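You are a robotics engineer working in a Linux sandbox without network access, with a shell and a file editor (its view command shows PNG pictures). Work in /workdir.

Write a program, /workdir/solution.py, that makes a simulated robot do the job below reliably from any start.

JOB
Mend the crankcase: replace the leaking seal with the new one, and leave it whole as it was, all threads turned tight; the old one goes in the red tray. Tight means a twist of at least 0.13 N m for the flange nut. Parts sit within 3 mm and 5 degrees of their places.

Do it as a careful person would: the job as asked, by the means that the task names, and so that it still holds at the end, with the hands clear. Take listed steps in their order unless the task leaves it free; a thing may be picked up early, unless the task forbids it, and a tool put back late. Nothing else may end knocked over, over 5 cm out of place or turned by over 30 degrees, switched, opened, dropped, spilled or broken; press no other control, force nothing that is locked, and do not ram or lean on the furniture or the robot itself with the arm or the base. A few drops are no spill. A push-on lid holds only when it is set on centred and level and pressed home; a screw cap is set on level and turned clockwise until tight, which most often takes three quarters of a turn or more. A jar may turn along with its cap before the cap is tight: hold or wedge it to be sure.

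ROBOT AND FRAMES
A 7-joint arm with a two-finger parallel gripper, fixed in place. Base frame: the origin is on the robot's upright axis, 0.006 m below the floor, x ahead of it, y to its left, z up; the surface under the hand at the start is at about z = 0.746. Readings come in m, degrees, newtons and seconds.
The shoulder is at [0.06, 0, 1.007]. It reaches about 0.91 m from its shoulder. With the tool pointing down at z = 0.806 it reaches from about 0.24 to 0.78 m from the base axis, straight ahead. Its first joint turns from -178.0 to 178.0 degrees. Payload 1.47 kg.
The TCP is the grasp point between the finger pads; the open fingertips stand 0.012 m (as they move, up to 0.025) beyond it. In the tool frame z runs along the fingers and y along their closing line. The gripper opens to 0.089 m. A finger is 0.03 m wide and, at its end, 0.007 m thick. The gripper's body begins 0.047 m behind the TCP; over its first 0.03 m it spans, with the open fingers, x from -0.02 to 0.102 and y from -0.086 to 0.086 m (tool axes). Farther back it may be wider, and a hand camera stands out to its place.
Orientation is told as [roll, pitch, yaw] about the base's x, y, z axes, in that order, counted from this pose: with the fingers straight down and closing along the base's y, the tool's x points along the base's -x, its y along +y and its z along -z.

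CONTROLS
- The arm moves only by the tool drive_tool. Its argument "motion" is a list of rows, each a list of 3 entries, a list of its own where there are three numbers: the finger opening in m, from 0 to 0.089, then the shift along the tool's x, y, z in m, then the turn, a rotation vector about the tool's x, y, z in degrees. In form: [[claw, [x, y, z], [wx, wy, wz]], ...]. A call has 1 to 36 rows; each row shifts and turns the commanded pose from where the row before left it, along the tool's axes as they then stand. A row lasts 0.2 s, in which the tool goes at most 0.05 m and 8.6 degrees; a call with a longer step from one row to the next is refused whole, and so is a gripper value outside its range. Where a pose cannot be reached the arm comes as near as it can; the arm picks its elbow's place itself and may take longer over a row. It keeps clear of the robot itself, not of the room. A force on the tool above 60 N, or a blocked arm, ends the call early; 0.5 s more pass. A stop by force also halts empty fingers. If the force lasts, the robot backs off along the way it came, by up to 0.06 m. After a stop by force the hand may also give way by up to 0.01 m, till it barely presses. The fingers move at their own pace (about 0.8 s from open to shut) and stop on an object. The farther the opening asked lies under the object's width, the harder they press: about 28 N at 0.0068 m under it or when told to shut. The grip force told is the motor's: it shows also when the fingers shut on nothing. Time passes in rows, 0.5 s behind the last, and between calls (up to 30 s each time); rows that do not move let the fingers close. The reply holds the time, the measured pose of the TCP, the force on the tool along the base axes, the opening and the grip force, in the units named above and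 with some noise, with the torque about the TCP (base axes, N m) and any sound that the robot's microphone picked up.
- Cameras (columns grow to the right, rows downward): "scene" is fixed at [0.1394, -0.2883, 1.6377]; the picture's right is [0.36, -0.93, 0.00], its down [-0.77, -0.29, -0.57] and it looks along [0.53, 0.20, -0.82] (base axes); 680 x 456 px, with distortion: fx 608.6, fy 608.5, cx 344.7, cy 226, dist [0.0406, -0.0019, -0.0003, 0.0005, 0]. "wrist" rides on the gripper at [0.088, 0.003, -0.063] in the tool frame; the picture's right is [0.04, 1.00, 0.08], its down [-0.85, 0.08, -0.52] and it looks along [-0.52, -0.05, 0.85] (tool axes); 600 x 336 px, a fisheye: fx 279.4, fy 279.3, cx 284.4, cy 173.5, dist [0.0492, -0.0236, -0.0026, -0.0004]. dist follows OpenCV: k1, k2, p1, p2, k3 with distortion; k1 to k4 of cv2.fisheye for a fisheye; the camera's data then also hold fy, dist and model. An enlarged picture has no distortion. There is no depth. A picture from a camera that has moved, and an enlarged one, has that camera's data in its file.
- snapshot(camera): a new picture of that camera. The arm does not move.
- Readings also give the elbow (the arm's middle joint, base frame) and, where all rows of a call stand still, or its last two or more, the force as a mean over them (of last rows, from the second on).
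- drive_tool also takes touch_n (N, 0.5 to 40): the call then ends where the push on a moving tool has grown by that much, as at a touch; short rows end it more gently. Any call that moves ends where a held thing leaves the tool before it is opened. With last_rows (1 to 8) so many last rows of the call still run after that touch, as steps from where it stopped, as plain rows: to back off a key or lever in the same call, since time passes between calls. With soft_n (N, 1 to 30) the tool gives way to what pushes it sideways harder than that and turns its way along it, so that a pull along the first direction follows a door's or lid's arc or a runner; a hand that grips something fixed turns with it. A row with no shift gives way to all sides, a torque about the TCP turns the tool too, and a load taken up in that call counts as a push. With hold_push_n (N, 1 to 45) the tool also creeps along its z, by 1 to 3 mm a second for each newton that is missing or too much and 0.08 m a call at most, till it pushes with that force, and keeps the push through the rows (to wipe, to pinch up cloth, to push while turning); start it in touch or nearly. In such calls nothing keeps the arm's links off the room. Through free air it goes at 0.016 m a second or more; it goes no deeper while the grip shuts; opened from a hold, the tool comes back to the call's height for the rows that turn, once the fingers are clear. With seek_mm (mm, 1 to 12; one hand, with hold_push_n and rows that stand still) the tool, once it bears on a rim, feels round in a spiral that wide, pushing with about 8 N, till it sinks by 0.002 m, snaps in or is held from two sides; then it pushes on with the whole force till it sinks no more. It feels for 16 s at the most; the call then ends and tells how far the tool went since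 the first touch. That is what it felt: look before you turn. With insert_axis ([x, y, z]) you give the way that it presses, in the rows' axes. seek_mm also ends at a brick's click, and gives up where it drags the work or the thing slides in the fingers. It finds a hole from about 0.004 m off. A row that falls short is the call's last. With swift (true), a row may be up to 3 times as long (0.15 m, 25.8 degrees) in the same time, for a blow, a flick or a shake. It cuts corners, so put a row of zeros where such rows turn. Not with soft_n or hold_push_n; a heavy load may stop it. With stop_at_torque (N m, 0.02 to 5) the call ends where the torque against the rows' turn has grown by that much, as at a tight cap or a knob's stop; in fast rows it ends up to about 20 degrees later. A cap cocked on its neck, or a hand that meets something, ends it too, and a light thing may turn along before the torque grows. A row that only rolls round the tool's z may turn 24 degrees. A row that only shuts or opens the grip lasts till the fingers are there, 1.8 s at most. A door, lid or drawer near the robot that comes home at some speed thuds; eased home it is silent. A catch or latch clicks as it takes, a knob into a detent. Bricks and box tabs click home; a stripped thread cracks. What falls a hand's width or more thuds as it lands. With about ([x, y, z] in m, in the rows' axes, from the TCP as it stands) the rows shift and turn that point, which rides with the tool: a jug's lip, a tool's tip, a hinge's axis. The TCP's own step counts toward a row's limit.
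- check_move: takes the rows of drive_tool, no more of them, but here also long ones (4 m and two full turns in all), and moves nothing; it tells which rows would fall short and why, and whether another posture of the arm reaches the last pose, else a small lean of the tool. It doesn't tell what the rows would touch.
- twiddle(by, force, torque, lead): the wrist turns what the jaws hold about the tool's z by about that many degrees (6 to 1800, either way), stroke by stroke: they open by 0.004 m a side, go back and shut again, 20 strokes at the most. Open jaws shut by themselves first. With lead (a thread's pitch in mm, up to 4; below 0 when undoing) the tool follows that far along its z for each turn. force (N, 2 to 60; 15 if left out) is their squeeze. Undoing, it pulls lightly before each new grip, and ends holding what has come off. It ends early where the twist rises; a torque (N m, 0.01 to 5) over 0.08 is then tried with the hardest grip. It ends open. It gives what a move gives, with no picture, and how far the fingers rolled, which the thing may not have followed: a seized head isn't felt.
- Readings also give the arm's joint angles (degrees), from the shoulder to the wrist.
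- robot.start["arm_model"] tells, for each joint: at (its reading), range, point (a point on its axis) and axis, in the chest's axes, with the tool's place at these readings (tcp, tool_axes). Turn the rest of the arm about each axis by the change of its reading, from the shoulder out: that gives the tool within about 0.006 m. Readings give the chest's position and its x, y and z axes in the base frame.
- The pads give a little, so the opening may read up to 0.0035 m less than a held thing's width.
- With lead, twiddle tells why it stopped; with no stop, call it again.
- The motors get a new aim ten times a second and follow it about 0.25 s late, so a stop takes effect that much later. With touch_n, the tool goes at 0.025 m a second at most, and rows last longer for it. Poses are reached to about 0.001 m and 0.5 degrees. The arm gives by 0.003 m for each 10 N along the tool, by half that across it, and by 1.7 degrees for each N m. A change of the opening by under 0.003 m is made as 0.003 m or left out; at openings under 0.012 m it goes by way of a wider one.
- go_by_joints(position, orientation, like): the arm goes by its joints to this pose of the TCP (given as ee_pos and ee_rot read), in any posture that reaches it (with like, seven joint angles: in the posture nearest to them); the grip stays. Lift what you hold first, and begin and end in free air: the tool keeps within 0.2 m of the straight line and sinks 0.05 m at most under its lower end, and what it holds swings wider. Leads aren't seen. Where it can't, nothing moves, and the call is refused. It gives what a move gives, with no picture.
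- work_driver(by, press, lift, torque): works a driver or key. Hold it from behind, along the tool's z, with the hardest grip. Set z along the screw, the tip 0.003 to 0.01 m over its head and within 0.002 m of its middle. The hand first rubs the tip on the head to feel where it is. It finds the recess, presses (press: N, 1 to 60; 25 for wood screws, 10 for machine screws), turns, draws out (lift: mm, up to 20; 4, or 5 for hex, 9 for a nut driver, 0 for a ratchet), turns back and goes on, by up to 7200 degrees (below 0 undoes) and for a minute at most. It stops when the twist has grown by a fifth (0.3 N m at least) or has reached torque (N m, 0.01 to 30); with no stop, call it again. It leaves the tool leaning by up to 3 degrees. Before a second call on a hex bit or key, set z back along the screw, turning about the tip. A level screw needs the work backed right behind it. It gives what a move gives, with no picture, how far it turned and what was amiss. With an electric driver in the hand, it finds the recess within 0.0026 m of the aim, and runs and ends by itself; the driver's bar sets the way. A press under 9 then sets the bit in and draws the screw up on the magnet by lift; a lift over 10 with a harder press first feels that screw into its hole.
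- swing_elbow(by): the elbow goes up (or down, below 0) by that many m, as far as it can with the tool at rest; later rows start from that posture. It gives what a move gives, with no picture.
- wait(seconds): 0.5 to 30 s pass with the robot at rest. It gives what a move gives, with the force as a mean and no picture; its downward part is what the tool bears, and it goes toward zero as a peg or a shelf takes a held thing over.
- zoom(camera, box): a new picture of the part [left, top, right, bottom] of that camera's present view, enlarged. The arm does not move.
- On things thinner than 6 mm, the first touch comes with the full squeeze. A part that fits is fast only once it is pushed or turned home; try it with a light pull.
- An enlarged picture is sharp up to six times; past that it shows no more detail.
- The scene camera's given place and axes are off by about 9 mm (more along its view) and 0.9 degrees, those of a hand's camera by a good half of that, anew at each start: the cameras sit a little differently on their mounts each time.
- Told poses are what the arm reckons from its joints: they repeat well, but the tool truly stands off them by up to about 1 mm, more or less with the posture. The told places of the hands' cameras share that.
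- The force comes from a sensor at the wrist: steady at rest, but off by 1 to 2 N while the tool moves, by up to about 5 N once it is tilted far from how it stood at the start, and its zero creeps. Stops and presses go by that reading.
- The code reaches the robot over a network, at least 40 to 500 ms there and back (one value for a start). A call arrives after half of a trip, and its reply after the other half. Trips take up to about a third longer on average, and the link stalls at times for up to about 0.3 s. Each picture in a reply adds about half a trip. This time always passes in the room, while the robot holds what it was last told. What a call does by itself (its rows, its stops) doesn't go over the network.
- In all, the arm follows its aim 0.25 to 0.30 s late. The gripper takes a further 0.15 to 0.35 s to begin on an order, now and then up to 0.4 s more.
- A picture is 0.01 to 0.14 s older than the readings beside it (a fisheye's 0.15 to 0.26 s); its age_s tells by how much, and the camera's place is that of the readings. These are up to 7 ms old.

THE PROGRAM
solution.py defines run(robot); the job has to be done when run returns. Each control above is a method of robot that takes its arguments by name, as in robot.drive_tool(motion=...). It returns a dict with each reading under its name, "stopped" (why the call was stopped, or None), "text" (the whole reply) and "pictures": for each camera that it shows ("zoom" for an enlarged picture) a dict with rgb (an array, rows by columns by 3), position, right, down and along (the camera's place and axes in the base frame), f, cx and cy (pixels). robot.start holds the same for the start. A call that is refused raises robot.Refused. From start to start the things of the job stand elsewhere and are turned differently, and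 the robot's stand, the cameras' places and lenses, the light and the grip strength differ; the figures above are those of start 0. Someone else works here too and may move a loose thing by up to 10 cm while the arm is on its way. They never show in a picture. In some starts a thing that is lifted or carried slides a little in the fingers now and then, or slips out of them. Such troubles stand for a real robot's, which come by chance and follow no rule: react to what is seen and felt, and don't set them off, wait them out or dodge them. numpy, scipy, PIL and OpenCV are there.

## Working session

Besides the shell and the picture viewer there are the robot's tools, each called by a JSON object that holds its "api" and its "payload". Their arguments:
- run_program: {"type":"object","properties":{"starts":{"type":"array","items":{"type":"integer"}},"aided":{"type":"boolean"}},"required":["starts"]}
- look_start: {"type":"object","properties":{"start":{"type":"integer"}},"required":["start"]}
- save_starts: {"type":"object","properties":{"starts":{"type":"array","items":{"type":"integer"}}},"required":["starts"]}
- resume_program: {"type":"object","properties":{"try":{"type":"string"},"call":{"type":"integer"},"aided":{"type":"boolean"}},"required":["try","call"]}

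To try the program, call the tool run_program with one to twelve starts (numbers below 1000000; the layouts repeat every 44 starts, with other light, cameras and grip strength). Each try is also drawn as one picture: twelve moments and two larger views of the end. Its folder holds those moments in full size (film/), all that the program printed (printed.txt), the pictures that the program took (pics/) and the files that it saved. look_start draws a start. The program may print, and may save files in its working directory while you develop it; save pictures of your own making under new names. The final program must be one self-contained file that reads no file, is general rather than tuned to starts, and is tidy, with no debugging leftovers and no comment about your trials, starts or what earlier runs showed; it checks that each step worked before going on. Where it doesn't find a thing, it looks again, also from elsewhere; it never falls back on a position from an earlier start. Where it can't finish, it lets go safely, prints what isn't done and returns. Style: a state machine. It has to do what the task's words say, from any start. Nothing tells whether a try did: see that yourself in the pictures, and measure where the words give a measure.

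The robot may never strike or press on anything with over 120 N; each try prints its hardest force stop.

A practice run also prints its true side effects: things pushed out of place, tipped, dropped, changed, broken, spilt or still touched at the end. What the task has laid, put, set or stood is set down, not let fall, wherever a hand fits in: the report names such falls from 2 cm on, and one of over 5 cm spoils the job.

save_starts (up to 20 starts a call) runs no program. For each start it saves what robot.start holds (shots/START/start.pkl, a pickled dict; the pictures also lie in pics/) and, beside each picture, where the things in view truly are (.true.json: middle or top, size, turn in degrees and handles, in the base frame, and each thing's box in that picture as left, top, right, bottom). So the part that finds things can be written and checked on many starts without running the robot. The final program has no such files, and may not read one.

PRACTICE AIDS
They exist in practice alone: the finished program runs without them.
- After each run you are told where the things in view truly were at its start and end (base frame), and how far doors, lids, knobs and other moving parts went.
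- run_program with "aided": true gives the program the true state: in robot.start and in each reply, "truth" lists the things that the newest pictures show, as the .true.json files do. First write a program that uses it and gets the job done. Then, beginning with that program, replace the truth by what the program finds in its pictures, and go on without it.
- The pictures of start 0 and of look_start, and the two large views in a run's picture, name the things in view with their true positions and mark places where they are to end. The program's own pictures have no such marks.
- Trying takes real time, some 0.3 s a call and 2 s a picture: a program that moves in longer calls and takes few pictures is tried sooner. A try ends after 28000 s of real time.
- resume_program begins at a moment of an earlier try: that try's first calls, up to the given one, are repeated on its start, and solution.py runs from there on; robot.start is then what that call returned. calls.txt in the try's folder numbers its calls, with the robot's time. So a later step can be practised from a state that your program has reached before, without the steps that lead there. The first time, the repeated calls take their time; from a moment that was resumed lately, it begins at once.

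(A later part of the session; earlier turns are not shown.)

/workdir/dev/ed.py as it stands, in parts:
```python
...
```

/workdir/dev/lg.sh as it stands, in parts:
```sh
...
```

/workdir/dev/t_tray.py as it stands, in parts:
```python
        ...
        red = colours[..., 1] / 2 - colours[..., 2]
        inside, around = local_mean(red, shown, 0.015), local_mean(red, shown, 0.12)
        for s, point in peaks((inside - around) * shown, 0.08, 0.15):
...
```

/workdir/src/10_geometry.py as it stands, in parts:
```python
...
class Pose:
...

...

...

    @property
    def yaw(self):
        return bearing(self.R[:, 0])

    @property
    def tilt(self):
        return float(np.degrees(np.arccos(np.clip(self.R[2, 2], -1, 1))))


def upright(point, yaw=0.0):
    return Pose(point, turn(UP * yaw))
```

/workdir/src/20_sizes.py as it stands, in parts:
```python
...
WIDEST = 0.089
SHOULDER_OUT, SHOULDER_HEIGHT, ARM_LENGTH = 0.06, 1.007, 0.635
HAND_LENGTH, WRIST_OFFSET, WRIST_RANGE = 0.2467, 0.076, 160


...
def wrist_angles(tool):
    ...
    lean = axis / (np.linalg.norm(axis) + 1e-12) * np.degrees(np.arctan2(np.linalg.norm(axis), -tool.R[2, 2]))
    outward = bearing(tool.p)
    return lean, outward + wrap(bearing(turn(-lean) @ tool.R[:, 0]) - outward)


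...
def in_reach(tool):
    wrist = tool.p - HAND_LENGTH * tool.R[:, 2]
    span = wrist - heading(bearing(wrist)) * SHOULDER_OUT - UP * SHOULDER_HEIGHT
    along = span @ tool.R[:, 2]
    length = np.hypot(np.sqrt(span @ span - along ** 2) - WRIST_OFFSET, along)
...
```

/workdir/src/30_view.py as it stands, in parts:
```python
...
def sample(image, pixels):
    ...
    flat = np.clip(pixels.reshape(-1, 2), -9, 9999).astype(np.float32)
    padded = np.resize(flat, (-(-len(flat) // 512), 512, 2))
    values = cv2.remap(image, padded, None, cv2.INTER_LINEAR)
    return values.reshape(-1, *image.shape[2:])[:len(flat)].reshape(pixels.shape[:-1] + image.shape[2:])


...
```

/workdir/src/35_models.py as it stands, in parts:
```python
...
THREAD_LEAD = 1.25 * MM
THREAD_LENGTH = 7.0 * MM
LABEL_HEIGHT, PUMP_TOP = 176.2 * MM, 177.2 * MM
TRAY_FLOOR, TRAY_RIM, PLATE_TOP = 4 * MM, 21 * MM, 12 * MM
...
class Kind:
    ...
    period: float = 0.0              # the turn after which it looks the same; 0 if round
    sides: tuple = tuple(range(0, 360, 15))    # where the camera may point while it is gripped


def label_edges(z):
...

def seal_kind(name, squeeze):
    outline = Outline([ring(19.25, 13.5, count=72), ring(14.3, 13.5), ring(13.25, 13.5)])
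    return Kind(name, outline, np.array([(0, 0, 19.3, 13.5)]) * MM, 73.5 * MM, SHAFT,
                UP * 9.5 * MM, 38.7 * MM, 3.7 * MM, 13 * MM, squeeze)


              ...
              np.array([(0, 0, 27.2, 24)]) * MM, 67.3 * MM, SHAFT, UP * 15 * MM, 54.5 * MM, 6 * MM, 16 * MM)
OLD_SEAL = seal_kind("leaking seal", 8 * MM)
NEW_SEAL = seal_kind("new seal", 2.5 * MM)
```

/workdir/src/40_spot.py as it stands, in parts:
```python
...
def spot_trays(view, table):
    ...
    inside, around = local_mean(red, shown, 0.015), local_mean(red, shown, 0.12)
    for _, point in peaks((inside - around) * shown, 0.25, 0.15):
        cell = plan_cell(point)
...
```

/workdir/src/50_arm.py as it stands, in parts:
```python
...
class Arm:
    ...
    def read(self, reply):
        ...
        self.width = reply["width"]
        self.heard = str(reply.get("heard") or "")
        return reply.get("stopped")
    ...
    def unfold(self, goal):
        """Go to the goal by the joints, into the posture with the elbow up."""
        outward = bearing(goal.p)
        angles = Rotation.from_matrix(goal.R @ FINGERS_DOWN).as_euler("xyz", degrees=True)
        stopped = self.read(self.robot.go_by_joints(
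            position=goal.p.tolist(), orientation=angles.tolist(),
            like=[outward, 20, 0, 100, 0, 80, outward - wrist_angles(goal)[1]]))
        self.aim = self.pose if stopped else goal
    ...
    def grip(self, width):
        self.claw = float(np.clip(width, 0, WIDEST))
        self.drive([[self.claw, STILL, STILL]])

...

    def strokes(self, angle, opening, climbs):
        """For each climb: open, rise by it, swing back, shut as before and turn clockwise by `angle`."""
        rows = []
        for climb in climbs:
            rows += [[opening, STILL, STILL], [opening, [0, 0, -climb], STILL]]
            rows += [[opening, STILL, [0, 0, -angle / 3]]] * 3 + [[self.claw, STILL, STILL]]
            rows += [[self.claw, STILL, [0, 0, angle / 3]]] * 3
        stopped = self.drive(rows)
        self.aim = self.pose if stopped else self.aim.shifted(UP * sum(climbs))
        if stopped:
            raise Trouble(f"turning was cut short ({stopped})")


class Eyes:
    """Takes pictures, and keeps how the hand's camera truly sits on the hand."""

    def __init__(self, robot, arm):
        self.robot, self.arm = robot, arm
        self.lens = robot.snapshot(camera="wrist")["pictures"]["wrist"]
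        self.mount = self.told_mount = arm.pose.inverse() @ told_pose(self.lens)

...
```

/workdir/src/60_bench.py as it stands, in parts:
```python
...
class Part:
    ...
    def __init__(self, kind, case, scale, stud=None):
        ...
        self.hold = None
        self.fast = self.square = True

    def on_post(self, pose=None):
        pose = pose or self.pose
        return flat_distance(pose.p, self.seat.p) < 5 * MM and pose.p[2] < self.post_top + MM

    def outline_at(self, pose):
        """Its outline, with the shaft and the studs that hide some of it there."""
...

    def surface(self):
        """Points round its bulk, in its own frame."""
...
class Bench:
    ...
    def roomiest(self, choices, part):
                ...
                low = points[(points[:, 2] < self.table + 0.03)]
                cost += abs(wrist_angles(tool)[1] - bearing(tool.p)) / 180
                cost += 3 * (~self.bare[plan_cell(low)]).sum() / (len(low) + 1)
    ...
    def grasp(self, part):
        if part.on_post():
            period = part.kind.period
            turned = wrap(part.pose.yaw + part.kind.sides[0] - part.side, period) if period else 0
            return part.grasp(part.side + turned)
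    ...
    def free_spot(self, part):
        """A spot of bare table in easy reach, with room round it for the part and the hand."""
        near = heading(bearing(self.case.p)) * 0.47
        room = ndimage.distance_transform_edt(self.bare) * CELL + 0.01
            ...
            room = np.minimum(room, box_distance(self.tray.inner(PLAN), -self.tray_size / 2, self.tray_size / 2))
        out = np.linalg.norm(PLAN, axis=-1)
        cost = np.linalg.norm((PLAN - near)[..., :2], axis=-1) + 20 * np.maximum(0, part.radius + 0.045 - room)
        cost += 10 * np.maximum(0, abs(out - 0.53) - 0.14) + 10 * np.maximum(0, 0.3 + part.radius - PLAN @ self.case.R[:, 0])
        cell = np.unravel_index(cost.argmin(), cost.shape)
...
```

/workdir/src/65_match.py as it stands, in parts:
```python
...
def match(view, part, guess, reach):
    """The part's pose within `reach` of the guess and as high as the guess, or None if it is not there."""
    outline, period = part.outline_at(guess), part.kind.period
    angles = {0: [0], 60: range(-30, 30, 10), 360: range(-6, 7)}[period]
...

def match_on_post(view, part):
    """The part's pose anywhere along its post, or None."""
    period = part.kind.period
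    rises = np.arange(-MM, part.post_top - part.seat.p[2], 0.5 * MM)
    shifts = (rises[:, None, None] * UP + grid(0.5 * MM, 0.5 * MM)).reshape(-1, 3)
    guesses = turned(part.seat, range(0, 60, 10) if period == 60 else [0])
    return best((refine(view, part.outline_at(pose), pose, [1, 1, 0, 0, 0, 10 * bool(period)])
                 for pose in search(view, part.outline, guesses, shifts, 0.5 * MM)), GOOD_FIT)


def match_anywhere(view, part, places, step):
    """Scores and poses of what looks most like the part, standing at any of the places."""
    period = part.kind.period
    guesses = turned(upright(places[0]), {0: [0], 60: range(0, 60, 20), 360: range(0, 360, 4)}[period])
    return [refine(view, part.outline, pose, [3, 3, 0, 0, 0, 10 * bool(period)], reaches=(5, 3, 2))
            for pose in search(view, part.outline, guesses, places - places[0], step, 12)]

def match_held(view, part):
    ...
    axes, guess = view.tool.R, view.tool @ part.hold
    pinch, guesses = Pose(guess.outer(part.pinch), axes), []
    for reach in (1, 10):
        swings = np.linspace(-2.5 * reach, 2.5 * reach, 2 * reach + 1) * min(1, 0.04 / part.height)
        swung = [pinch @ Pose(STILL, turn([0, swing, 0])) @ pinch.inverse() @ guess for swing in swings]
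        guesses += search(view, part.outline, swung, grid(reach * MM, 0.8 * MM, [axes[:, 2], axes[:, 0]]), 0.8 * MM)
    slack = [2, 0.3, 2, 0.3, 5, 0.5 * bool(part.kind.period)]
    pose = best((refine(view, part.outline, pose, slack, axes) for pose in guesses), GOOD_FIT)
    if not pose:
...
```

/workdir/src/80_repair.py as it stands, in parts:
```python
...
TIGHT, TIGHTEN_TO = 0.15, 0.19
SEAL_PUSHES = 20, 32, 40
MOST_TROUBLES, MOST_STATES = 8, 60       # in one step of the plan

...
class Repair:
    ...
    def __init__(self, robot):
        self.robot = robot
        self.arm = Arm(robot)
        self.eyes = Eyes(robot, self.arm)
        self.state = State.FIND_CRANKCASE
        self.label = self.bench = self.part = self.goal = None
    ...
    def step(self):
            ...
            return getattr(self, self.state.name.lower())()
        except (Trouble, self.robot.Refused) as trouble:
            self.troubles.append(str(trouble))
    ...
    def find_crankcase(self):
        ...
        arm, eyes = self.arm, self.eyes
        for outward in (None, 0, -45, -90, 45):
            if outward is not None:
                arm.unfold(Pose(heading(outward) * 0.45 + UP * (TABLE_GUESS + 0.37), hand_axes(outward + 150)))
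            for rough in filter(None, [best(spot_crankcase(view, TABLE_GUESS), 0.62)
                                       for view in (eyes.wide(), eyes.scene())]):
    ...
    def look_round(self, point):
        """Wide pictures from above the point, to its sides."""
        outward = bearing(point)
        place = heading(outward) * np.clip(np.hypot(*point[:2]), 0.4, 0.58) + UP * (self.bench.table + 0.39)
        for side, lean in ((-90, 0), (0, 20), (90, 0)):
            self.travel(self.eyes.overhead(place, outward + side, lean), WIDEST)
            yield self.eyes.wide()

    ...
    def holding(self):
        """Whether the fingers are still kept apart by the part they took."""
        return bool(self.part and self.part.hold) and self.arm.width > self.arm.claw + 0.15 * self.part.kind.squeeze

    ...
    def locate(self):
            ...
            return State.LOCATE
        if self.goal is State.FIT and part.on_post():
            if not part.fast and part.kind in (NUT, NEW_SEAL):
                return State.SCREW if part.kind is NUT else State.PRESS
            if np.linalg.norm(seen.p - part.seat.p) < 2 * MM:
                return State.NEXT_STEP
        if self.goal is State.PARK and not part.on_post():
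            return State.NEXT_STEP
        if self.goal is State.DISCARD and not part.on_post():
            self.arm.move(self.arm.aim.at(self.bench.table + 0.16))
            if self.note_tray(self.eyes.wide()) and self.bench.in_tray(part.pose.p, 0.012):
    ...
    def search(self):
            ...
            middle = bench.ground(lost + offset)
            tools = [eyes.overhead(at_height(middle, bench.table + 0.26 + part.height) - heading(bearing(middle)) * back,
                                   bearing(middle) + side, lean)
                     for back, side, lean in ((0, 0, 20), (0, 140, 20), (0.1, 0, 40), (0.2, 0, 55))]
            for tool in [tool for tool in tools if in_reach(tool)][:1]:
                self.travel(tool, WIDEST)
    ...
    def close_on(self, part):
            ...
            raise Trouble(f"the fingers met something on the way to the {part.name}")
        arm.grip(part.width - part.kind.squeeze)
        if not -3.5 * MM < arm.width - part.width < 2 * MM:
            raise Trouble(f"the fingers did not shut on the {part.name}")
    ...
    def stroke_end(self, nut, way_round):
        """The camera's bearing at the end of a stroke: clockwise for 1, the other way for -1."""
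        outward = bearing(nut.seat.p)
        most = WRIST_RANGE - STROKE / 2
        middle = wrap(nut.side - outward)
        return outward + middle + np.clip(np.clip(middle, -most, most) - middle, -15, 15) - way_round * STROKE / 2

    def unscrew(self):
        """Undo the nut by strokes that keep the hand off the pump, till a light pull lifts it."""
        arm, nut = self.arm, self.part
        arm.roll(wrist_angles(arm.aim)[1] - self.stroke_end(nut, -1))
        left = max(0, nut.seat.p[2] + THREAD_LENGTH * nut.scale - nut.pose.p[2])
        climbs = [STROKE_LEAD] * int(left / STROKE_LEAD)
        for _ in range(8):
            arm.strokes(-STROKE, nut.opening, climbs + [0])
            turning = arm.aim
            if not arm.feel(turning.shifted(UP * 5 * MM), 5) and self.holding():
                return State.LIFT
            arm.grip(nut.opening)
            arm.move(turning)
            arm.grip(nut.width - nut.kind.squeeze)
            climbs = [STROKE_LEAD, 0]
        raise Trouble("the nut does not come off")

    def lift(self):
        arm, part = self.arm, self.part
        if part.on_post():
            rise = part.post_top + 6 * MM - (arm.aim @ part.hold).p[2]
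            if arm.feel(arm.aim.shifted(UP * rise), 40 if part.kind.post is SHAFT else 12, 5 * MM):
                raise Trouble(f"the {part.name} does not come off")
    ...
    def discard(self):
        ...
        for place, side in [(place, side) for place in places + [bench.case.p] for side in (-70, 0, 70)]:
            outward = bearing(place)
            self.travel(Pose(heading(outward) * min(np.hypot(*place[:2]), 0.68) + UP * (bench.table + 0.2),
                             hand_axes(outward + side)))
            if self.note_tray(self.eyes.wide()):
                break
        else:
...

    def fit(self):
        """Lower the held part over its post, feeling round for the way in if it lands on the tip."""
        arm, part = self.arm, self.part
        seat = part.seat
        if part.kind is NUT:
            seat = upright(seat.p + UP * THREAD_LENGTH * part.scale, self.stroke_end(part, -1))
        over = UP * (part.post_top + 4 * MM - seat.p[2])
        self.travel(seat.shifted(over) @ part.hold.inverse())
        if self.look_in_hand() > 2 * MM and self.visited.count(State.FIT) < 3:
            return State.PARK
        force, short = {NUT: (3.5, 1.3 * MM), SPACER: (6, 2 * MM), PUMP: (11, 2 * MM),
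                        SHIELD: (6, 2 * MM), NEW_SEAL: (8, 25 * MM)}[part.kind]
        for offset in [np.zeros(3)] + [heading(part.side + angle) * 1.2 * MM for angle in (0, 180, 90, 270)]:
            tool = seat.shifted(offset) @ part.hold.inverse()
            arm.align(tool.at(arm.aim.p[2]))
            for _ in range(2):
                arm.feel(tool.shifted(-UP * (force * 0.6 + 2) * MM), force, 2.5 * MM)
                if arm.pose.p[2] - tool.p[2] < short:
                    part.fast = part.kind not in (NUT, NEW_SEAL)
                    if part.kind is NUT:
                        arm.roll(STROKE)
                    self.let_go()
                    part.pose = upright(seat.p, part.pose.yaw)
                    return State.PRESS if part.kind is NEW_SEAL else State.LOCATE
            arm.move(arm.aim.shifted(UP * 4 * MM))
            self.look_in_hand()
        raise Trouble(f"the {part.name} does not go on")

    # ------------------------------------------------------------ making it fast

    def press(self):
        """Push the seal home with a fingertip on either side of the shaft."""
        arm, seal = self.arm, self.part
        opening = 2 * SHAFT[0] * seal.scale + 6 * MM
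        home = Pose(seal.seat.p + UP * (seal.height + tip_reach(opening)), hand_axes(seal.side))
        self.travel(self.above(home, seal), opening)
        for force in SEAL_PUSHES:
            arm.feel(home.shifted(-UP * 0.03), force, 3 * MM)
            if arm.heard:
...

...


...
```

```bash
cd /workdir/dev; cp -r ../src /tmp/src_023; python3 - <<'EOF'
from ed import sub
sub('20_sizes.py',
'''SHOULDER_OUT, SHOULDER_HEIGHT, ARM_LENGTH = 0.06, 1.007, 0.635
HAND_LENGTH, WRIST_OFFSET, WRIST_RANGE = 0.2467, 0.076, 160
''','''SHOULDER = np.array([0.06, 0.0, 1.007])
ARM_LENGTH, HAND_LENGTH, WRIST_OFFSET, WRIST_RANGE = 0.635, 0.2467, 0.076, 160


def outward(point):
    """The bearing of a point from the shoulder."""
    return bearing(point - SHOULDER)


def toward(point, nearest, farthest, z):
    """The point at height z, moved along the line from the shoulder till it is within these distances."""
    return at_height(SHOULDER + heading(outward(point)) * np.clip(flat_distance(point, SHOULDER), nearest, farthest), z)
''',
'''    outward = bearing(tool.p)
    return lean, outward + wrap(bearing(turn(-lean) @ tool.R[:, 0]) - outward)
''','''    return lean, outward(tool.p) + wrap(bearing(turn(-lean) @ tool.R[:, 0]) - outward(tool.p))
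''',
'''    wrist = tool.p - HAND_LENGTH * tool.R[:, 2]
    span = wrist - heading(bearing(wrist)) * SHOULDER_OUT - UP * SHOULDER_HEIGHT
''','''    span = tool.p - HAND_LENGTH * tool.R[:, 2] - SHOULDER
''',
'wrist_angles(tool)[1] - bearing(tool.p)','wrist_angles(tool)[1] - outward(tool.p)')
sub('30_view.py',
'''    padded = np.resize(flat, (-(-len(flat) // 512), 512, 2))
''','''    padded = np.resize(flat, (1 + len(flat) // 512, 512, 2))
''')
sub('35_models.py',
'THREAD_LENGTH = 7.0 * MM\n','SHORTEST_THREAD = 5.5 * MM\n',
'''    sides: tuple = tuple(range(0, 360, 15))    # where the camera may point while it is gripped
''','''    sides: tuple = tuple(range(0, 360, 15))    # where the camera may point while it is gripped
    soft: bool = False               # whether it squashes when it is not on its post
''',
'def seal_kind(name, squeeze):','def seal_kind(name):',
'3.7 * MM, 13 * MM, squeeze)','3.7 * MM, 13 * MM, soft=True)',
'seal_kind("leaking seal", 8 * MM)','seal_kind("leaking seal")',
'seal_kind("new seal", 2.5 * MM)','seal_kind("new seal")')
sub('40_spot.py',
'local_mean(red, shown, 0.12)','local_mean(red, shown, 0.2)',
'(inside - around) * shown, 0.25, 0.15)','(inside - around) * shown, 0.18, 0.15)')
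sub('50_arm.py',
'''        self.robot = robot
        self.read(robot.start)
''','''        self.robot = robot
        self.heard = ""
        self.read(robot.start)
''',
'self.heard = str(reply.get("heard") or "")','self.heard += str(reply.get("heard") or "")',
'''        outward = bearing(goal.p)
''','',
'like=[outward, 20, 0, 100, 0, 80, outward - wrist_angles(goal)[1]]','like=[outward(goal.p), 20, 0, 100, 0, 80, outward(goal.p) - wrist_angles(goal)[1]]',
'self.drive([[self.claw, STILL, STILL]])','self.drive([[self.claw, STILL, STILL]] * 2)',
('    def strokes(','\n\nclass Eyes'),'''    def strokes(self, angle, opening, climbs):
        """For each climb: open, swing back rising by it, shut as before and turn clockwise by `angle`.

        Returns True if it ended early because the thing has become hard to turn.
        """
        slack, shut, opened = self.twist, [self.claw, STILL, STILL], [opening, STILL, STILL]
        for first in range(0, len(climbs), 3):
            rows = []
            for climb in climbs[first:first + 3]:
                rows += [opened] + [[opening, [0, 0, -climb / 3], [0, 0, -angle / 3]]] * 3 + [opened]
                rows += [shut] + [[self.claw, STILL, [0, 0, angle / 3]]] * 3 + [shut]
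                self.aim = self.aim.shifted(UP * climb)
            stopped = self.drive(rows)
            if stopped:
                self.aim = self.pose
                raise Trouble(f"turning was cut short ({stopped})")
            if (self.twist - slack) * np.sign(angle) > 0.07:
                return True
        return False
''')
sub('60_bench.py',
'''        self.fast = self.square = True
''','''        self.fast = self.square = True
        self.thread = 0.0                # how far a nut has been screwed up from its seat
''',
('    def outline_at(','    def surface('),'''    @property
    def squeeze(self):
        return 2.5 * MM if self.kind.soft and not self.on_post() else self.kind.squeeze

    def outline_in(self, view, pose):
        """Its outline as the fingers squash it, with the shaft and the studs that hide some of it."""
        outline, posts = self.outline, list(self.outline.posts)
        if self.on_post(pose):
            posts += [(*pose.inner(tip)[:2], radius, 0, pose.inner(tip)[2]) for tip, radius in self.posts]
        squash = min(1, view.width / self.width) if self.kind.soft else 1
        return Outline([(outline.points * [1, squash, 1], outline.tangents, outline.facing)], posts)

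''',
'wrist_angles(tool)[1] - bearing(tool.p)','wrist_angles(tool)[1] - outward(tool.p)',
'''        if part.on_post():
            period = part.kind.period
''','''        """The tool pose that takes the part; a seal that is tilted on the shaft is pinched so as to level it."""
        if part.on_post():
            if part.kind.soft and part.pose.tilt > 3:
                return part.grasp(part.side + wrap(bearing(part.pose.R[:, 2]) + 90 - part.side, 180))
            period = part.kind.period
''',
'near = heading(bearing(self.case.p)) * 0.47','near = toward(self.case.p, 0.42, 0.42, 0)',
'out = np.linalg.norm(PLAN, axis=-1)','out = np.linalg.norm((PLAN - SHOULDER)[..., :2], axis=-1)',
'abs(out - 0.53) - 0.14','abs(out - 0.48) - 0.14')
sub('65_match.py',
'part.outline_at(guess), part.kind.period','part.outline_in(view, guess), part.kind.period',
('def match_on_post(','def match_anywhere'),'''def match_on_post(view, part):
    """The part's pose anywhere along its post, level or else tilted, or None."""
    period = part.kind.period
    rises = np.arange(-MM, part.post_top - part.seat.p[2] + MM, 0.5 * MM)
    shifts = (rises[:, None, None] * UP + grid(0.5 * MM, 0.5 * MM)).reshape(-1, 3)
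    guesses = turned(part.seat, range(0, 60, 10) if period == 60 else [0])
    rated = []
    for guess in search(view, part.outline, guesses, shifts, 0.5 * MM):
        for play, penalty in ((0, 0), (8, 0.06)):
            slack = [1, 1, play / 3, play, play, 10 * bool(period)]
            score, pose = refine(view, part.outline_in(view, guess), guess, slack, reaches=(12, 8, 5, 3))
            rated.append((score - penalty, pose))
    return best(rated, GOOD_FIT)


''',
'''    pinch, guesses = Pose(guess.outer(part.pinch), axes), []
''','''    pinch, outline, guesses = Pose(guess.outer(part.pinch), axes), part.outline_in(view, guess), []
''',
'guesses += search(view, part.outline, swung','guesses += search(view, outline, swung',
'refine(view, part.outline, pose, slack, axes)','refine(view, outline, pose, slack, axes)')
sub('80_repair.py',
'SEAL_PUSHES = 20, 32, 40\n','HARDEST_PUSH = 50\n',
('        for outward in (None, 0','            for rough in'),'''        for angle in (None, 0, -45, -90, 45):
            if angle is not None:
                arm.unfold(Pose(SHOULDER + heading(angle) * 0.4, hand_axes(angle + 150)).at(TABLE_GUESS + 0.37))
''',
('        outward = bearing(point)\n','            yield self.eyes.wide()'),'''        place = toward(point, 0.35, 0.53, self.bench.table + 0.39)
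        for side, lean in ((-90, 0), (0, 20), (90, 0)):
            self.travel(self.eyes.overhead(place, outward(place) + side, lean), WIDEST)
''',
('            tools = [eyes.overhead(at_height(middle','            for tool in [tool for tool in tools'),'''            place = at_height(middle, bench.table + 0.26 + part.height)
            tools = [eyes.overhead(place - heading(outward(place)) * back, outward(place) + side, lean)
                     for back, side, lean in ((0, 0, 20), (0, 140, 20), (0.1, 0, 40), (0.2, 0, 55))]
''',
'0.15 * self.part.kind.squeeze','0.15 * self.part.squeeze',
('        if self.goal is State.FIT and part.on_post():','        if self.goal is State.PARK and not'),'''        if self.goal is State.FIT and part.on_post():
            off = np.linalg.norm(seen.p - part.seat.p)
            if part.kind is NUT and not part.fast:
                return State.SCREW
            if part.kind is NEW_SEAL and not part.fast and off < 6 * MM:
                return State.PRESS
            if off < 2 * MM and seen.tilt < 3:
                return State.NEXT_STEP
''',
'''        arm.grip(part.width - part.kind.squeeze)
        if not -3.5 * MM < arm.width''','''        arm.grip(part.width - part.squeeze)
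        if not -3.5 * MM < arm.width''',
('        outward = bearing(nut.seat.p)','    def lift(self)'),'''        most = WRIST_RANGE - STROKE / 2
        middle = wrap(nut.side - outward(nut.seat.p))
        middle += np.clip(np.clip(middle, -most, most) - middle, -15, 15)
        return outward(nut.seat.p) + middle - way_round * STROKE / 2

    def unscrew(self):
        """Undo the nut by strokes that keep the hand off the pump, till a light pull lifts it."""
        arm, nut = self.arm, self.part
        flats, lead = arm.width, STROKE_LEAD * nut.scale
        arm.roll(wrist_angles(arm.aim)[1] - self.stroke_end(nut, -1), 10)
        length = max([SHORTEST_THREAD] + [other.thread - 2 * lead for other in self.bench.nuts if not other.on_post()])
        count = max(1, int((length - nut.thread) / lead))
        for _ in range(14):
            arm.strokes(-STROKE, nut.opening, [lead] * count)
            turning = arm.aim
            nut.thread += count * lead
            if arm.width > flats + 0.7 * MM:
                self.let_go()
                return State.LOCATE
            if not arm.feel(turning.shifted(UP * 5 * MM), 5) and self.holding():
                return State.LIFT
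            arm.move(turning)
            count = 2
        raise Trouble("the nut does not come off")

''',
('            outward = bearing(place)\n','            if self.note_tray(self.eyes.wide()):\n                break'),'''            self.travel(Pose(toward(place, 0.3, 0.62, bench.table + 0.2), hand_axes(outward(place) + side)))
''',
('    def fit(self):','    def tighten(self'),'''    def fit(self):
        """Lower the held part over its post, feeling round for the way in if it lands on the tip."""
        arm, part = self.arm, self.part
        seat = upright(part.seat.p, self.stroke_end(part, -1)) if part.kind is NUT else part.seat
        self.travel(seat.at(part.post_top + 4 * MM) @ part.hold.inverse())
        over, arm.heard = arm.aim.p[2], ""
        for offset in [STILL, STILL] + [heading(part.side + angle) * 1.2 * MM for angle in (180, 0, 90, 270)]:
            self.look_in_hand()
            if (arm.pose @ part.hold).tilt > 4 and self.visited.count(State.FIT) < 4:
                return State.LIFT
            tool = seat.shifted(offset) @ part.hold.inverse()
            arm.align(tool.at(arm.aim.p[2]))
            if self.lower(tool):
                part.fast = part.kind not in (NUT, NEW_SEAL)
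                self.let_go()
                part.pose = upright(seat.p, part.pose.yaw).at(seat.p[2] if part.fast else part.pose.p[2])
                return State.LOCATE
            if arm.feel(arm.aim.at(min(over, arm.aim.p[2] + 0.015)), 25, 5 * MM):
                break
        raise Trouble(f"the {part.name} does not go on")

    def lower(self, tool):
        """Go down till the part touches; returns whether it has reached its seat, or a nut has caught its thread."""
        arm, part = self.arm, self.part
        force = {NUT: 3.5, PUMP: 11}.get(part.kind, 8)
        arm.feel(tool.shifted(-UP * (force * 0.6 + 2) * MM), force, 2.5 * MM)
        if part.kind is not NUT:
            return arm.pose.p[2] - tool.p[2] < (5 if part.kind.soft else 2) * MM
        arm.roll(STROKE)
        turned = arm.aim
        caught = arm.feel(turned.shifted(UP * 4 * MM), 3.5)
        if caught:
            arm.move(turned)
        return caught

    # ------------------------------------------------------------ making it fast

    def press(self):
        """Push the seal straight down with a fingertip on either side of the shaft, harder till it snaps home."""
        arm, seal = self.arm, self.part
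        opening = 2 * SHAFT[0] * seal.scale + 6 * MM
        home = Pose(seal.seat.p + UP * (seal.height + tip_reach(opening)), hand_axes(seal.side))
        self.travel(self.above(home, seal), opening)
        idle = arm.force
        arm.feel(home.shifted(-UP * 6 * MM), 5, 5 * MM)
        for _ in range(20):
            push = arm.force - idle
            if push[2] > HARDEST_PUSH or (push[2] > 10 and "snap" in arm.heard):
                break
            deeper = arm.aim.shifted(at_height(push * 0.2 * MM, -3 * MM))
            arm.follow([deeper, deeper])
        arm.move(self.above(arm.aim, seal))
        if "snap" not in arm.heard:
            raise Trouble("the new seal does not snap home")
        seal.pose, seal.fast = seal.seat, True
        return State.LOCATE

    def screw(self):
        """Run the nut down by quick strokes, feel for its seat by slow ones, and tighten it by small turns."""
        arm, nut = self.arm, self.part
        slack, lead, end = arm.twist, STROKE_LEAD * nut.scale, self.stroke_end(nut, 1)
        self.close_on(nut)
        rise = nut.pose.p[2] - nut.seat.p[2]
        lowest, flats = arm.aim.p[2] - rise, arm.width
        seated = arm.roll(wrist_angles(arm.aim)[1] - end, 5, stop_at_torque=0.06)
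        if not seated:
            seated = arm.strokes(STROKE, nut.opening, [-lead] * (int(min(rise, nut.thread) / lead) - 6))
        nut.thread = 0.0
        for _ in range(18):
            nut.pose = nut.seat.shifted(UP * (arm.aim.p[2] - lowest))
            if arm.width > flats + 0.7 * MM:
                self.let_go()
                return State.LOCATE
            while seated or arm.twist - slack > 0.05:
                if self.tighten(slack, end):
                    self.let_go()
                    nut.pose, nut.fast = nut.seat, True
                    return State.LOCATE
                seated = arm.roll(max(0, wrist_angles(arm.aim)[1] - end), 5, stop_at_torque=0.06)
            arm.grip(nut.opening)
            arm.move(arm.aim.at(max(lowest, arm.aim.p[2] - lead)))
            arm.roll(-STROKE)
            slack = arm.twist
            arm.grip(nut.width - nut.squeeze)
            seated = arm.roll(STROKE, 5, stop_at_torque=0.06)
        raise Trouble("the nut does not get tight")

''',
('            outward = bearing(self.bench.case.p)','        else:\n            arm.move(arm.aim.at(TABLE_GUESS + 0.32))\n        return State.DONE'),'''            place = toward(self.bench.case.p, 0.37, 0.37, self.bench.table + 0.32)
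            self.travel(Pose(place, hand_axes(outward(place))), WIDEST)
''',
'except (Trouble, self.robot.Refused) as trouble:','except (Trouble, self.robot.Refused, ValueError, cv2.error) as trouble:')
EOF
grep -n "kind.squeeze\|outline_at\|THREAD_LENGTH" ../src/*.py; sed -i 's/shown, 0.12)/shown, 0.2)/' t_tray.py; python3 t_tray.py
```

```text
../src/60_bench.py:30:        return 2.5 * MM if self.kind.soft and not self.on_post() else self.kind.squeeze
022_start49 0.82 0.79 FALSE0.09 0.72 0.63
022_start54 0.44 0.42 0.33 0.27
023_start20 0.57 0.55 0.44 0.35
023_start44 0.64 0.63 0.62 0.59
023_start46 0.60 FALSE0.13 0.57 0.41 0.39
023_start47 0.61 0.60 0.48 0.42
023_start48 0.54 0.52 0.40 0.32
023_start50 0.78 0.76 0.57 0.50
023_start51 0.57 0.55 0.41 FALSE0.15 0.45
023_start52 0.74 0.69 0.53 0.43
023_start53 0.45 0.42 0.34 0.28 0.28
023_start55 0.65(shape) 0.65 0.62 0.46 0.46
023_start56 0.65 0.62 0.50 0.36
023_start57 0.68 0.66 FALSE0.10 0.50 0.43
```

```bash
cd /workdir/dev; python3 - <<'EOF'
from ed import sub
sub('60_bench.py','pose.p[2] < self.post_top + MM','pose.p[2] < self.post_top + 2.5 * MM')
sub('80_repair.py',
'self.travel(seat.at(part.post_top + 4 * MM) @','self.travel(seat.at(part.post_top + 5 * MM) @',
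'''self.visited.count(State.FIT) < 4:
                return State.LIFT
''','''self.visited.count(State.FIT) < 4:
                break
''',
'''                break
        raise Trouble(f"the {part.name} does not go on")
''','''                break
        arm.feel(arm.aim.at(over + 2 * MM), 25, 5 * MM)
        raise Trouble(f"the {part.name} does not go on")
''',
'''        arm.feel(home.shifted(-UP * 6 * MM), 5, 5 * MM)
''','''        arm.feel(home.shifted(-UP * 6 * MM), 5, 5 * MM)
        proud = arm.pose.p[2] - home.p[2]
''',
'''        if "snap" not in arm.heard:
''','''        if "snap" not in arm.heard and (proud > 2.5 * MM or self.visited.count(State.PRESS) < 3):
''')
EOF
python3 - <<'EOF'
from live import *
j=job('023_start55',223); P=j.bench.new_seal; N=Bench(j.bench.case,j.bench.scale).new_seal; N.pose=N.seat
for n in (225,227,229):
    v=vw('023_start55',n,j); p=match_on_post(v,N); print(n,(p.p-N.seat.p)*1e3,p.tilt,bearing(p.R[:,2]))
    q=match(vw('023_start55',227,j),N,p,0.004); print('   ',q and q.p-p.p)
print(sample(np.zeros((9,9,2),np.float32),np.zeros((3,0,2))).shape)
EOF
cd ..; grep "^STATE" runs/023_start44/log.txt | grep -E "seal" | cut -c1-50
```

```text
225 [ 1.44845705  0.06153936 53.34223613] 11.006598206969574 -176.72029514748843
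    [-5.69455728e-05 -1.30779907e-04  0.00000000e+00]
STATE LOCATE leaking seal DISCARD call 188 t 722.8
STATE GRIP leaking seal DISCARD call 190 t 728.4 r
STATE LIFT leaking seal DISCARD call 194 t 735.9 r
STATE DISCARD leaking seal DISCARD call 195 t 739.
STATE LOCATE leaking seal DISCARD call 202 t 755.8
STATE NEXT_STEP leaking seal DISCARD call 207 t 76
STATE LOCATE new seal FIT call 207 t 768.5 real 68
STATE LOCATE new seal FIT call 210 t 779.3 real 68
STATE GRIP new seal FIT call 212 t 784.0 real 691
STATE LIFT new seal FIT call 216 t 790.0 real 695
STATE FIT new seal FIT call 217 t 791.9 real 697
STATE PRESS new seal FIT call 223 t 809.5 real 714
STATE LOCATE new seal FIT call 228 t 823.2 real 72
STATE NEXT_STEP new seal FIT call 230 t 824.6 realTraceback (most recent call last):
  File "<stdin>", line 4, in <module>
AttributeError: 'NoneType' object has no attribute 'p'
```

```bash
cd /workdir/dev; python3 - <<'EOF'
from ed import sub
sub('65_match.py',
('    guesses = turned(part.seat, range(0, 60, 10)','    return best(rated, GOOD_FIT)'),'''    level = turned(part.seat, range(0, 60, 10) if period == 60 else [0])
    tilted = [part.seat @ Pose(STILL, turn(heading(angle) * 8)) for angle in range(0, 360, 60)]
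    rated = []
    for guesses, play in [(level, 0)] + [(tilted, 5)] * part.kind.soft:
        for guess in search(view, part.outline, guesses, shifts, 0.5 * MM):
            score, pose = refine(view, part.outline_in(view, guess), guess, [1, 1, 0, play, play, 10 * bool(period)])
            rated.append((score - 0.01 * play, pose))
''','anywhere along its post, level or else tilted, or None','anywhere along its post, where a seal may hang tilted, or None')
EOF
python3 - <<'EOF'
from live import *
j=job('023_start55',223); P=j.bench.new_seal; N=Bench(j.bench.case,j.bench.scale).new_seal; N.pose=N.seat
for n in (225,227,229):
    v=vw('023_start55',n,j); p=match_on_post(v,N); print(n,(p.p-N.seat.p)*1e3,p.tilt,bearing(p.R[:,2]))
    q=match(vw('023_start55',227,j),N,p,0.004); print('   ',q and q.p-p.p)
print(sample(np.zeros((9,9,2),np.float32),np.zeros((3,0,2))).shape)
EOF
cd ..; python3 dev/build.py dev "len(job.troubles)>2 or len(job.plan)<2" 023_start44 212 "
for n in job.bench.nuts: n.thread=0.0071"
```

```text
225 [ 1.15827951e+00 -1.05108342e-02  5.30000000e+01] 10.673321178592277 -177.90151686815966
    [2.24026348e-04 3.08329941e-05 0.00000000e+00]
227 [ 0.41127906 -0.08486198 52.        ] 9.171703968925177 179.53569791713795
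    [-1.05491888e-05 -1.95268006e-04  0.00000000e+00]
229 [ 1.03425667 -0.12101682 53.        ] 10.56401568386564 -178.02617756177887
    [-0.00019174 -0.0002431   0.        ]
(3, 0, 2)
```

{"api": "resume_program", "payload": {"try": "runs/023_start44", "call": 212, "aided": true}}

```text
start 44: the program ran to its end; ended at 1244 s after 196 calls; force stops 0; side effects: the hand isn't clear of sc nut2; picture: runs/024_start44/film.png
truly, at the start (base frame, m): splash shield middle [0.62, -0.192, 0.824], turned -102.0 degrees; three-legged pump middle [0.641, -0.196, 0.87], turned -102.0 degrees; steel spacer middle [0.706, -0.21, 0.833], turned -102.0 degrees; steel spacer middle [0.593, -0.108, 0.833], turned -102.0 degrees; steel spacer middle [0.561, -0.257, 0.833], turned -102.0 degrees; new seal middle [0.4, -0.059, 0.752], turned 88.0 degrees; flange nut middle [0.706, -0.21, 0.842], turned -102.0 degrees; flange nut middle [0.592, -0.108, 0.842], turned -102.0 degrees; flange nut middle [0.561, -0.257, 0.842], turned -102.0 degrees; red tray top [0.74, 0.039, 0.75], turned -105.0 degrees
truly, at the end (base frame, m): splash shield middle [0.619, -0.191, 0.824], turned -106.0 degrees; three-legged pump middle [0.641, -0.197, 0.87], turned -102.0 degrees; steel spacer middle [0.706, -0.21, 0.833], turned -27.0 degrees; steel spacer middle [0.592, -0.109, 0.833], turned 60.0 degrees; steel spacer middle [0.56, -0.258, 0.833], turned 138.0 degrees; flange nut middle [0.452, -0.14, 0.751], turned 163.0 degrees; flange nut middle [0.39, -0.15, 0.751], turned 160.0 degrees; flange nut middle [0.561, -0.257, 0.842], turned -17.0 degrees; leaking seal middle [0.741, 0.04, 0.756], turned -120.0 degrees; red tray top [0.74, 0.039, 0.75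], turned -105.0 degrees; peg board middle [0.592, 0.075, 0.753], turned -89.0 degrees; red tray middle [0.74, 0.039, 0.757], turned -105.0 degrees; engine flywheel middle [0.879, -0.514, 0.769], turned 106.0 degrees
trouble 238 PRESS the part slipped out of the fingers
```

```bash
cd /workdir; dev/lg.sh 024_start44 215 262 | sed -E 's/\] \[[^]]*\] F/] F/' | cut -c1-150; n=$(grep "STATE FIT nut" runs/024_start44/log.txt | head -1 | awk '{print $6}'); dev/lg.sh 024_start44 $n 999 | cut -c1-140 | grep -v "w 2[12]"
```

```text
 #215 t790 2 [399.7,-60.1,775.5] F [-1.2,-0.2,1.6] T 0.02 w 37.6 2.8
 match new seal score [0.87] guess [399.8,-59.4,745.3] -> ([399.8,-59.7,745.3],-0.0,0) true [400.0,-60.0] foot 0.746 tilt 0 yaw 88.0
STATE LIFT new seal FIT call 216 t 789.8
 #217 t792 3 [399.7,-59.5,787.0] F [-0.8,0.1,0.2] T 0.02 w 37.6 3.0
STATE FIT new seal FIT call 217 t 791.7
 #218 t797 21 [618.4,-192.2,915.1] F [-0.7,-0.2,0.1] T 0.02 w 37.6 3.5
 held new seal score [0.91] d ([0.02,-0.01,-0.88],[-0.1,-0.3,0.0]) [618.3,-192.0,886.0] true [618.0,-192.0] foot 0.886 tilt 0 yaw 76.0
 #220 t799 3 [618.4,-192.2,915.2] F [-0.8,-0.1,0.1] T 0.01 w 37.6 3.1
 #221 t806 30 {'touch': 8} [619.0,-191.8,848.8] F [-0.6,0.0,0.5] T 0.02 w 39.3 9.1 STOP row 30
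 #222 t808 2 [619.1,-191.9,848.8] F [-1.0,-0.1,0.2] T 0.02 w 51.6 0.0
 #223 t810 5 [618.1,-192.0,914.2] F [-0.7,-0.1,0.5] T 0.01 w 51.6 0.1
STATE LOCATE new seal FIT call 223 t 809.6
 #224 t811 3 [618.1,-191.9,914.2] F [-0.8,-0.1,0.4] T 0.01 w 51.6 0.0
 match new seal score [0.81] guess [618.8,-192.0,818.1] -> ([617.0,-191.6,818.1],-12.0,0) true [619.0,-191.0] foot 0.82 tilt 0 yaw 75.0
STATE PRESS new seal FIT call 225 t 811.0
 #226 t813 3 [619.3,-192.1,913.6] F [-1.0,0.1,0.1] T 0.01 w 26.4 0.0
 #227 t816 13 {'touch': 5} [619.2,-192.1,858.5] F [-0.9,0.1,1.3] T 0.01 w 26.8 0.3 STOP row 13
 #228 t817 2 [619.5,-192.1,858.5] F [-2.4,0.6,5.6] T 0.01 w 26.8 0.1
 #229 t818 2 [619.6,-192.3,858.4] F [-5.3,0.8,10.6] T 0.01 w 26.8 0.3
 #230 t820 2 [619.5,-192.3,858.4] F [-4.4,0.8,14.4] T 0.02 w 26.8 0.4
 #231 t821 2 [619.5,-192.0,858.3] F [-4.9,0.1,18.6] T 0.02 w 27.2 1.7
 #232 t822 2 [619.5,-192.0,858.2] F [-5.7,0.9,23.0] T 0.02 w 27.6 2.6
 #233 t823 2 [619.4,-191.8,858.2] F [-5.1,0.9,27.0] T 0.02 w 27.9 2.9
 #234 t824 2 [619.4,-191.6,858.1] F [-7.4,1.4,31.7] T 0.01 w 28.3 4.3
 #235 t826 2 [619.1,-191.4,857.7] F [-7.7,1.7,35.6] T 0.02 w 28.3 5.2
 #236 t827 2 [618.9,-191.3,857.5] F [-6.5,1.5,37.8] T 0.01 w 28.9 5.9
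 #237 t828 2 [618.9,-191.1,856.9] F [-5.0,0.6,41.0] T 0.05 w 29.3 5.7 HEARD snap
 #238 t829 6 [610.6,-190.7,899.8] F [-1.4,0.1,0.0] T 0.01 w 26.4 0.0 STOP row 4: the held thing left the tool; the commanded pose is now the measured 
TROUBLE the part slipped out of the fingers
STATE RECOVER new seal FIT call 238 t 829.1
 #239 t831 2 [610.7,-190.6,900.0] F [-0.8,-0.3,0.5] T 0.01 w 51.6 0.1
 #240 t832 3 [610.5,-190.6,913.5] F [-0.8,0.2,-0.3] T 0.02 w 51.6 0.1
STATE LOCATE new seal FIT call 240 t 832.0
 #241 t833 3 [617.1,-191.2,913.7] F [-0.7,0.3,0.8] T 0.01 w 51.6 0.0
 match new seal score [0.84] guess [617.0,-191.6,818.1] -> ([617.6,-191.7,818.1],-12.0,0) true [620.0,-192.0] foot 0.819 tilt 0 yaw 75.0
STATE PRESS new seal FIT call 242 t 833.4
 #243 t835 3 [618.9,-192.3,913.7] F [-0.6,0.1,0.5] T 0.01 w 26.8 0.0
 #244 t839 13 {'touch': 5} [619.2,-192.4,857.4] F [-1.3,-0.1,1.2] T 0.02 w 26.8 0.2 STOP row 13
 #245 t840 2 [619.2,-192.3,857.3] F [-3.6,0.4,5.4] T 0.01 w 26.8 0.2
 #246 t841 2 [619.1,-192.3,857.3] F [-3.4,0.4,9.1] T 0.01 w 26.8 0.1
 #247 t842 2 [619.1,-192.2,857.2] F [-5.8,1.0,14.2] T -0.01 w 26.8 0.9
 #248 t844 5 [617.8,-191.8,913.2] F [-0.7,0.1,0.6] T 0.02 w 26.4 0.0
STATE LOCATE new seal FIT call 248 t 844.0
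 #249 t845 3 [618.5,-192.7,913.2] F [-0.5,-0.1,0.6] T 0.02 w 51.6 0.1
 match new seal score [0.9] guess [618.8,-192.0,818.6] -> ([619.0,-191.9,818.6],-12.1,0) true [620.0,-192.0] foot 0.819 tilt 0 yaw 75.0
STATE NEXT_STEP new seal FIT call 250 t 845.4
STATE LOCATE splash shield FIT call 250 t 845.4
 #251 t851 21 [417.1,40.0,812.4] F [-0.5,-0.1,0.5] T 0.02 w 70.5 0.1
 match splash shield score [0.93] guess [416.6,40.4,745.3] -> ([416.6,40.7,745.3],-0.2,0) true [417.0,41.0] foot 0.746 tilt 0 yaw -90.0
STATE GRIP splash shield FIT call 252 t 851.2
 #253 t854 3 [417.2,40.0,812.5] F [-0.7,0.0,0.5] T 0.01 w 70.5 0.1
 #254 t856 8 {'touch': 7} [417.5,40.8,775.5] F [-0.6,-0.3,0.5] T 0.02 w 70.5 0.0
 #255 t858 2 [417.4,40.8,775.5] F [-1.0,-0.3,0.6] T 0.03 w 54.9 27.4
 match splash shield score [0.84] guess [416.6,40.7,745.3] -> ([415.9,40.9,745.3],-0.2,0) true [417.0,41.0] foot 0.746 tilt 0 yaw -90.0
STATE LIFT splash shield FIT call 256 t 858.2
 #257 t860 3 [416.1,40.6,787.7] F [-0.6,0.1,0.2] T 0.02 w 54.9 27.0
STATE FIT splash shield FIT call 257 t 860.0
 #258 t865 23 [620.3,-191.9,916.6] F [-0.6,0.0,0.5] T 0.02 w 54.9 27.3
 held splash shield score [0.76] d ([-0.0,-0.24,-0.2],[-0.1,-0.0,0.0]) [619.2,-191.8,886.6] true [620.0,-192.0] foot 0.887 tilt 0 yaw -102.0
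 #260 t868 3 [620.3,-192.0,916.7] F [-0.5,-0.1,0.3] T 0.02 w 54.9 27.6
 #261 t872 32 {'touch': 8} [620.7,-192.6,885.0] F [-1.6,-0.1,0.5] T 0.02 w 54.9 27.8 STOP row 16
 #262 t873 4 {'touch': 25} [620.7,-192.2,900.5] F [-0.4,0.3,0.4] T 0.02 w 54.9 27.4
 #352 t1065 3 [437.6,-199.1,784.9] [0.3,0.0,142.0] F [-0.6,0.0,0.6] T 0.02 w 12.3 21.2
STATE FIT nut FIT call 352 t 1065.1
 #353 t1070 23 [560.2,-258.3,878.3] [0.5,-0.4,76.6] F [-0.7,-0.2,0.8] T 0.02 w 12.3 20.7
 held nut score [0.94] d ([0.01,0.06,-0.08],[-0.0,-0.7,0.8]) [559.8,-257.9,850.8] true [560.0,-258.0] foot 0.851 tilt 0 yaw 107.0
 #355 t1073 3 [560.3,-258.3,878.5] [0.5,-0.4,76.6] F [-0.6,0.0,0.9] T 0.01 w 12.3 21.3
 #356 t1074 3 [559.9,-257.5,878.5] [0.5,-0.4,76.6] F [-0.6,0.2,0.6] T 0.02 w 12.3 22.0
 #357 t1076 8 {'touch': 3.5} [560.3,-257.4,870.7] [0.4,-0.5,76.6] F [0.5,-0.3,-2.9] T 0.01 w 12.3 22.0 STOP row 5
 #358 t1077 3 [559.9,-257.5,872.3] [0.4,0.1,16.3] F [-1.2,0.6,0.4] T 0.02 w 12.3 21.6
 #359 t1079 3 {'touch': 3.5} [559.7,-257.6,876.6] [0.4,0.1,16.5] F [-0.8,0.6,0.5] T 0.02 w 12.3 21.9
 #360 t1080 1 {'touch': 25} [559.7,-257.8,879.9] [0.4,0.2,16.4] F [-1.3,-0.1,0.3] T 0.02 w 12.3 21.2
 held nut score [0.93] d ([0.01,-0.01,-0.92],[-0.1,-0.6,0.4]) [559.3,-257.4,853.2] true [561.0,-257.0] foot 0.853 tilt 0 yaw 47.0
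 #362 t1084 14 [560.2,-257.8,880.0] [0.2,0.3,76.7] F [-0.9,0.2,0.7] T 0.02 w 12.3 21.6
 #363 t1086 8 {'touch': 3.5} [560.0,-257.8,870.9] [0.1,0.3,76.7] F [-0.6,0.3,0.8] T 0.02 w 12.3 21.2 STOP row 6
 #364 t1088 3 [559.5,-257.4,870.8] [-0.3,0.3,16.7] F [-0.6,0.4,0.6] T 0.03 w 12.3 21.3
 #365 t1089 3 {'touch': 3.5} [559.5,-257.4,870.8] [-0.2,0.2,16.7] F [-0.7,0.5,0.4] T 0.01 w 12.3 21.8 STOP row 3
 #366 t1091 3 [559.5,-257.4,870.8] [-0.2,0.2,16.8] F [-0.6,0.7,0.7] T 0.01 w 12.3 21.0
STATE LOCATE nut FIT call 368 t 1093.7
 match nut score [0.93] guess [559.6,-257.9,843.8] -> ([559.7,-257.8,843.8],-160.2,0) true [561.0,-257.0] foot 0.843 tilt 0 yaw 47.0
STATE SCREW nut FIT call 370 t 1098.1
 #373 t1106 2 [559.2,-257.7,871.2] [0.0,0.1,19.7] F [-0.7,0.5,0.5] T 0.02 w 12.3 22.5
 #374 t1107 1 {'stop_': 0.06} [559.2,-257.7,871.2] [0.0,0.1,17.7] F [-0.9,0.4,0.5] T 0.03 w 12.3 22.1
 #375 t1117 30 [559.2,-257.7,870.1] [0.2,0.2,17.8] F [-1.0,1.3,0.2] T 0.0 w 12.3 22.2
 #376 t1128 30 [559.3,-257.7,869.8] [0.1,0.1,17.8] F [-0.8,0.0,0.8] T 0.01 w 12.3 22.2
 #377 t1138 30 [559.4,-257.7,868.2] [0.1,0.1,17.8] F [-1.3,0.2,0.1] T 0.0 w 12.3 22.5
 #378 t1148 30 [559.8,-257.6,867.9] [0.2,0.2,17.5] F [-0.3,0.2,1.0] T 0.0 w 12.3 22.6
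 #379 t1159 30 [559.3,-257.5,867.1] [0.0,0.2,17.7] F [-1.1,0.7,0.8] T 0.0 w 12.3 22.3
 #380 t1169 30 [559.2,-257.6,866.0] [-0.1,0.0,17.7] F [-0.9,0.8,0.5] T 0.0 w 12.3 22.5
 #381 t1180 30 [559.4,-257.6,865.4] [0.0,0.2,17.5] F [-0.2,0.4,1.2] T 0.0 w 12.3 22.7
 #382 t1190 30 [559.9,-257.3,864.4] [0.0,0.0,17.6] F [-0.5,0.2,0.7] T 0.0 w 12.3 22.5
 #383 t1200 30 [559.6,-257.5,863.9] [0.1,0.2,17.7] F [-1.6,0.3,3.0] T -0.01 w 12.3 22.3
 #384 t1204 10 [559.2,-257.5,863.6] [0.1,0.1,17.5] F [-1.5,0.2,3.0] T 0.02 w 12.3 22.4
 #388 t1210 2 [560.0,-258.1,864.1] [0.0,0.3,77.9] F [0.6,-0.3,3.2] T 0.02 w 12.3 22.5
 #389 t1213 12 {'stop_': 0.06} [559.2,-257.7,863.7] [0.1,0.1,17.7] F [-0.4,0.7,3.6] T 0.02 w 12.3 22.1
 #393 t1220 2 [560.2,-257.8,863.5] [0.1,0.2,78.0] F [-0.2,0.4,2.3] T 0.01 w 12.3 22.4
 #394 t1224 12 {'stop_': 0.06} [559.9,-257.6,863.3] [0.0,0.2,17.7] F [-0.8,0.8,3.5] T 0.03 w 12.3 23.3
 #398 t1230 2 [560.3,-257.5,863.2] [0.0,0.2,77.7] F [-0.1,0.1,1.5] T 0.01 w 12.3 22.7
 #399 t1233 12 {'stop_': 0.06} [560.1,-257.6,863.1] [-0.1,-0.2,24.7] F [0.5,0.8,0.9] T -0.06 w 12.3 22.2 STOP row 12
 #400 t1234 1 [560.0,-257.6,863.1] [0.0,-0.2,22.2] F [-0.1,0.2,0.7] T 0.11 w 12.3 22.6
 #401 t1235 1 [560.0,-257.6,863.1] [0.0,-0.2,19.4] F [-0.9,0.1,0.7] T 0.15 w 12.3 22.7
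 #402 t1236 1 [560.0,-257.6,863.1] [0.0,-0.3,16.7] F [-0.6,0.1,0.9] T 0.15 w 12.3 22.8
 #403 t1237 1 [559.9,-257.6,863.1] [0.0,-0.3,13.7] F [-0.6,0.3,0.8] T 0.16 w 12.3 23.3
 #404 t1238 1 [560.0,-257.6,863.1] [0.0,-0.3,10.5] F [-0.9,-0.1,0.9] T 0.2 w 12.7 23.9
STATE LOCATE nut FIT call 406 t 1240.5
 match nut score [0.87] guess [559.6,-257.9,836.3] -> ([559.7,-257.8,836.3],-166.5,0) true [561.0,-257.0] foot 0.836 tilt 0 yaw -17.0
STATE NEXT_STEP nut FIT call 408 t 1244.0
STATE LOCATE nut FIT call 408 t 1244.0
MEM 168
```

```bash
cd /workdir/dev; python3 - <<'EOF'
from ed import sub
sub('80_repair.py',
'''2 * SHAFT[0] * seal.scale + 6 * MM
        home = Pose(seal.seat.p + UP * (seal.height + tip_reach(opening)), hand_axes(seal.side))
''','''2 * SHAFT[0] * seal.scale + 4 * MM
        home = Pose(seal.seat.p + UP * (seal.height + tip_reach(opening)), hand_axes(outward(seal.seat.p)))
''',
'''        proud = arm.pose.p[2] - home.p[2]
''','''        touch = arm.aim
''',
'''        arm.move(self.above(arm.aim, seal))
        if "snap" not in arm.heard and (proud > 2.5 * MM or''','''        arm.claw = opening + 8 * MM
        arm.move(touch, self.above(touch, seal))
        if "snap" not in arm.heard and (touch.p[2] > home.p[2] + 2.5 * MM or''',
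'{NUT: 3.5, PUMP: 11}.get(part.kind, 8)','{NUT: 3.5, PUMP: 11, SHIELD: 11}.get(part.kind, 8)')
EOF
cd ..
python3 dev/build.py dev "len(job.troubles)>3"
```

```text
(no output)
```

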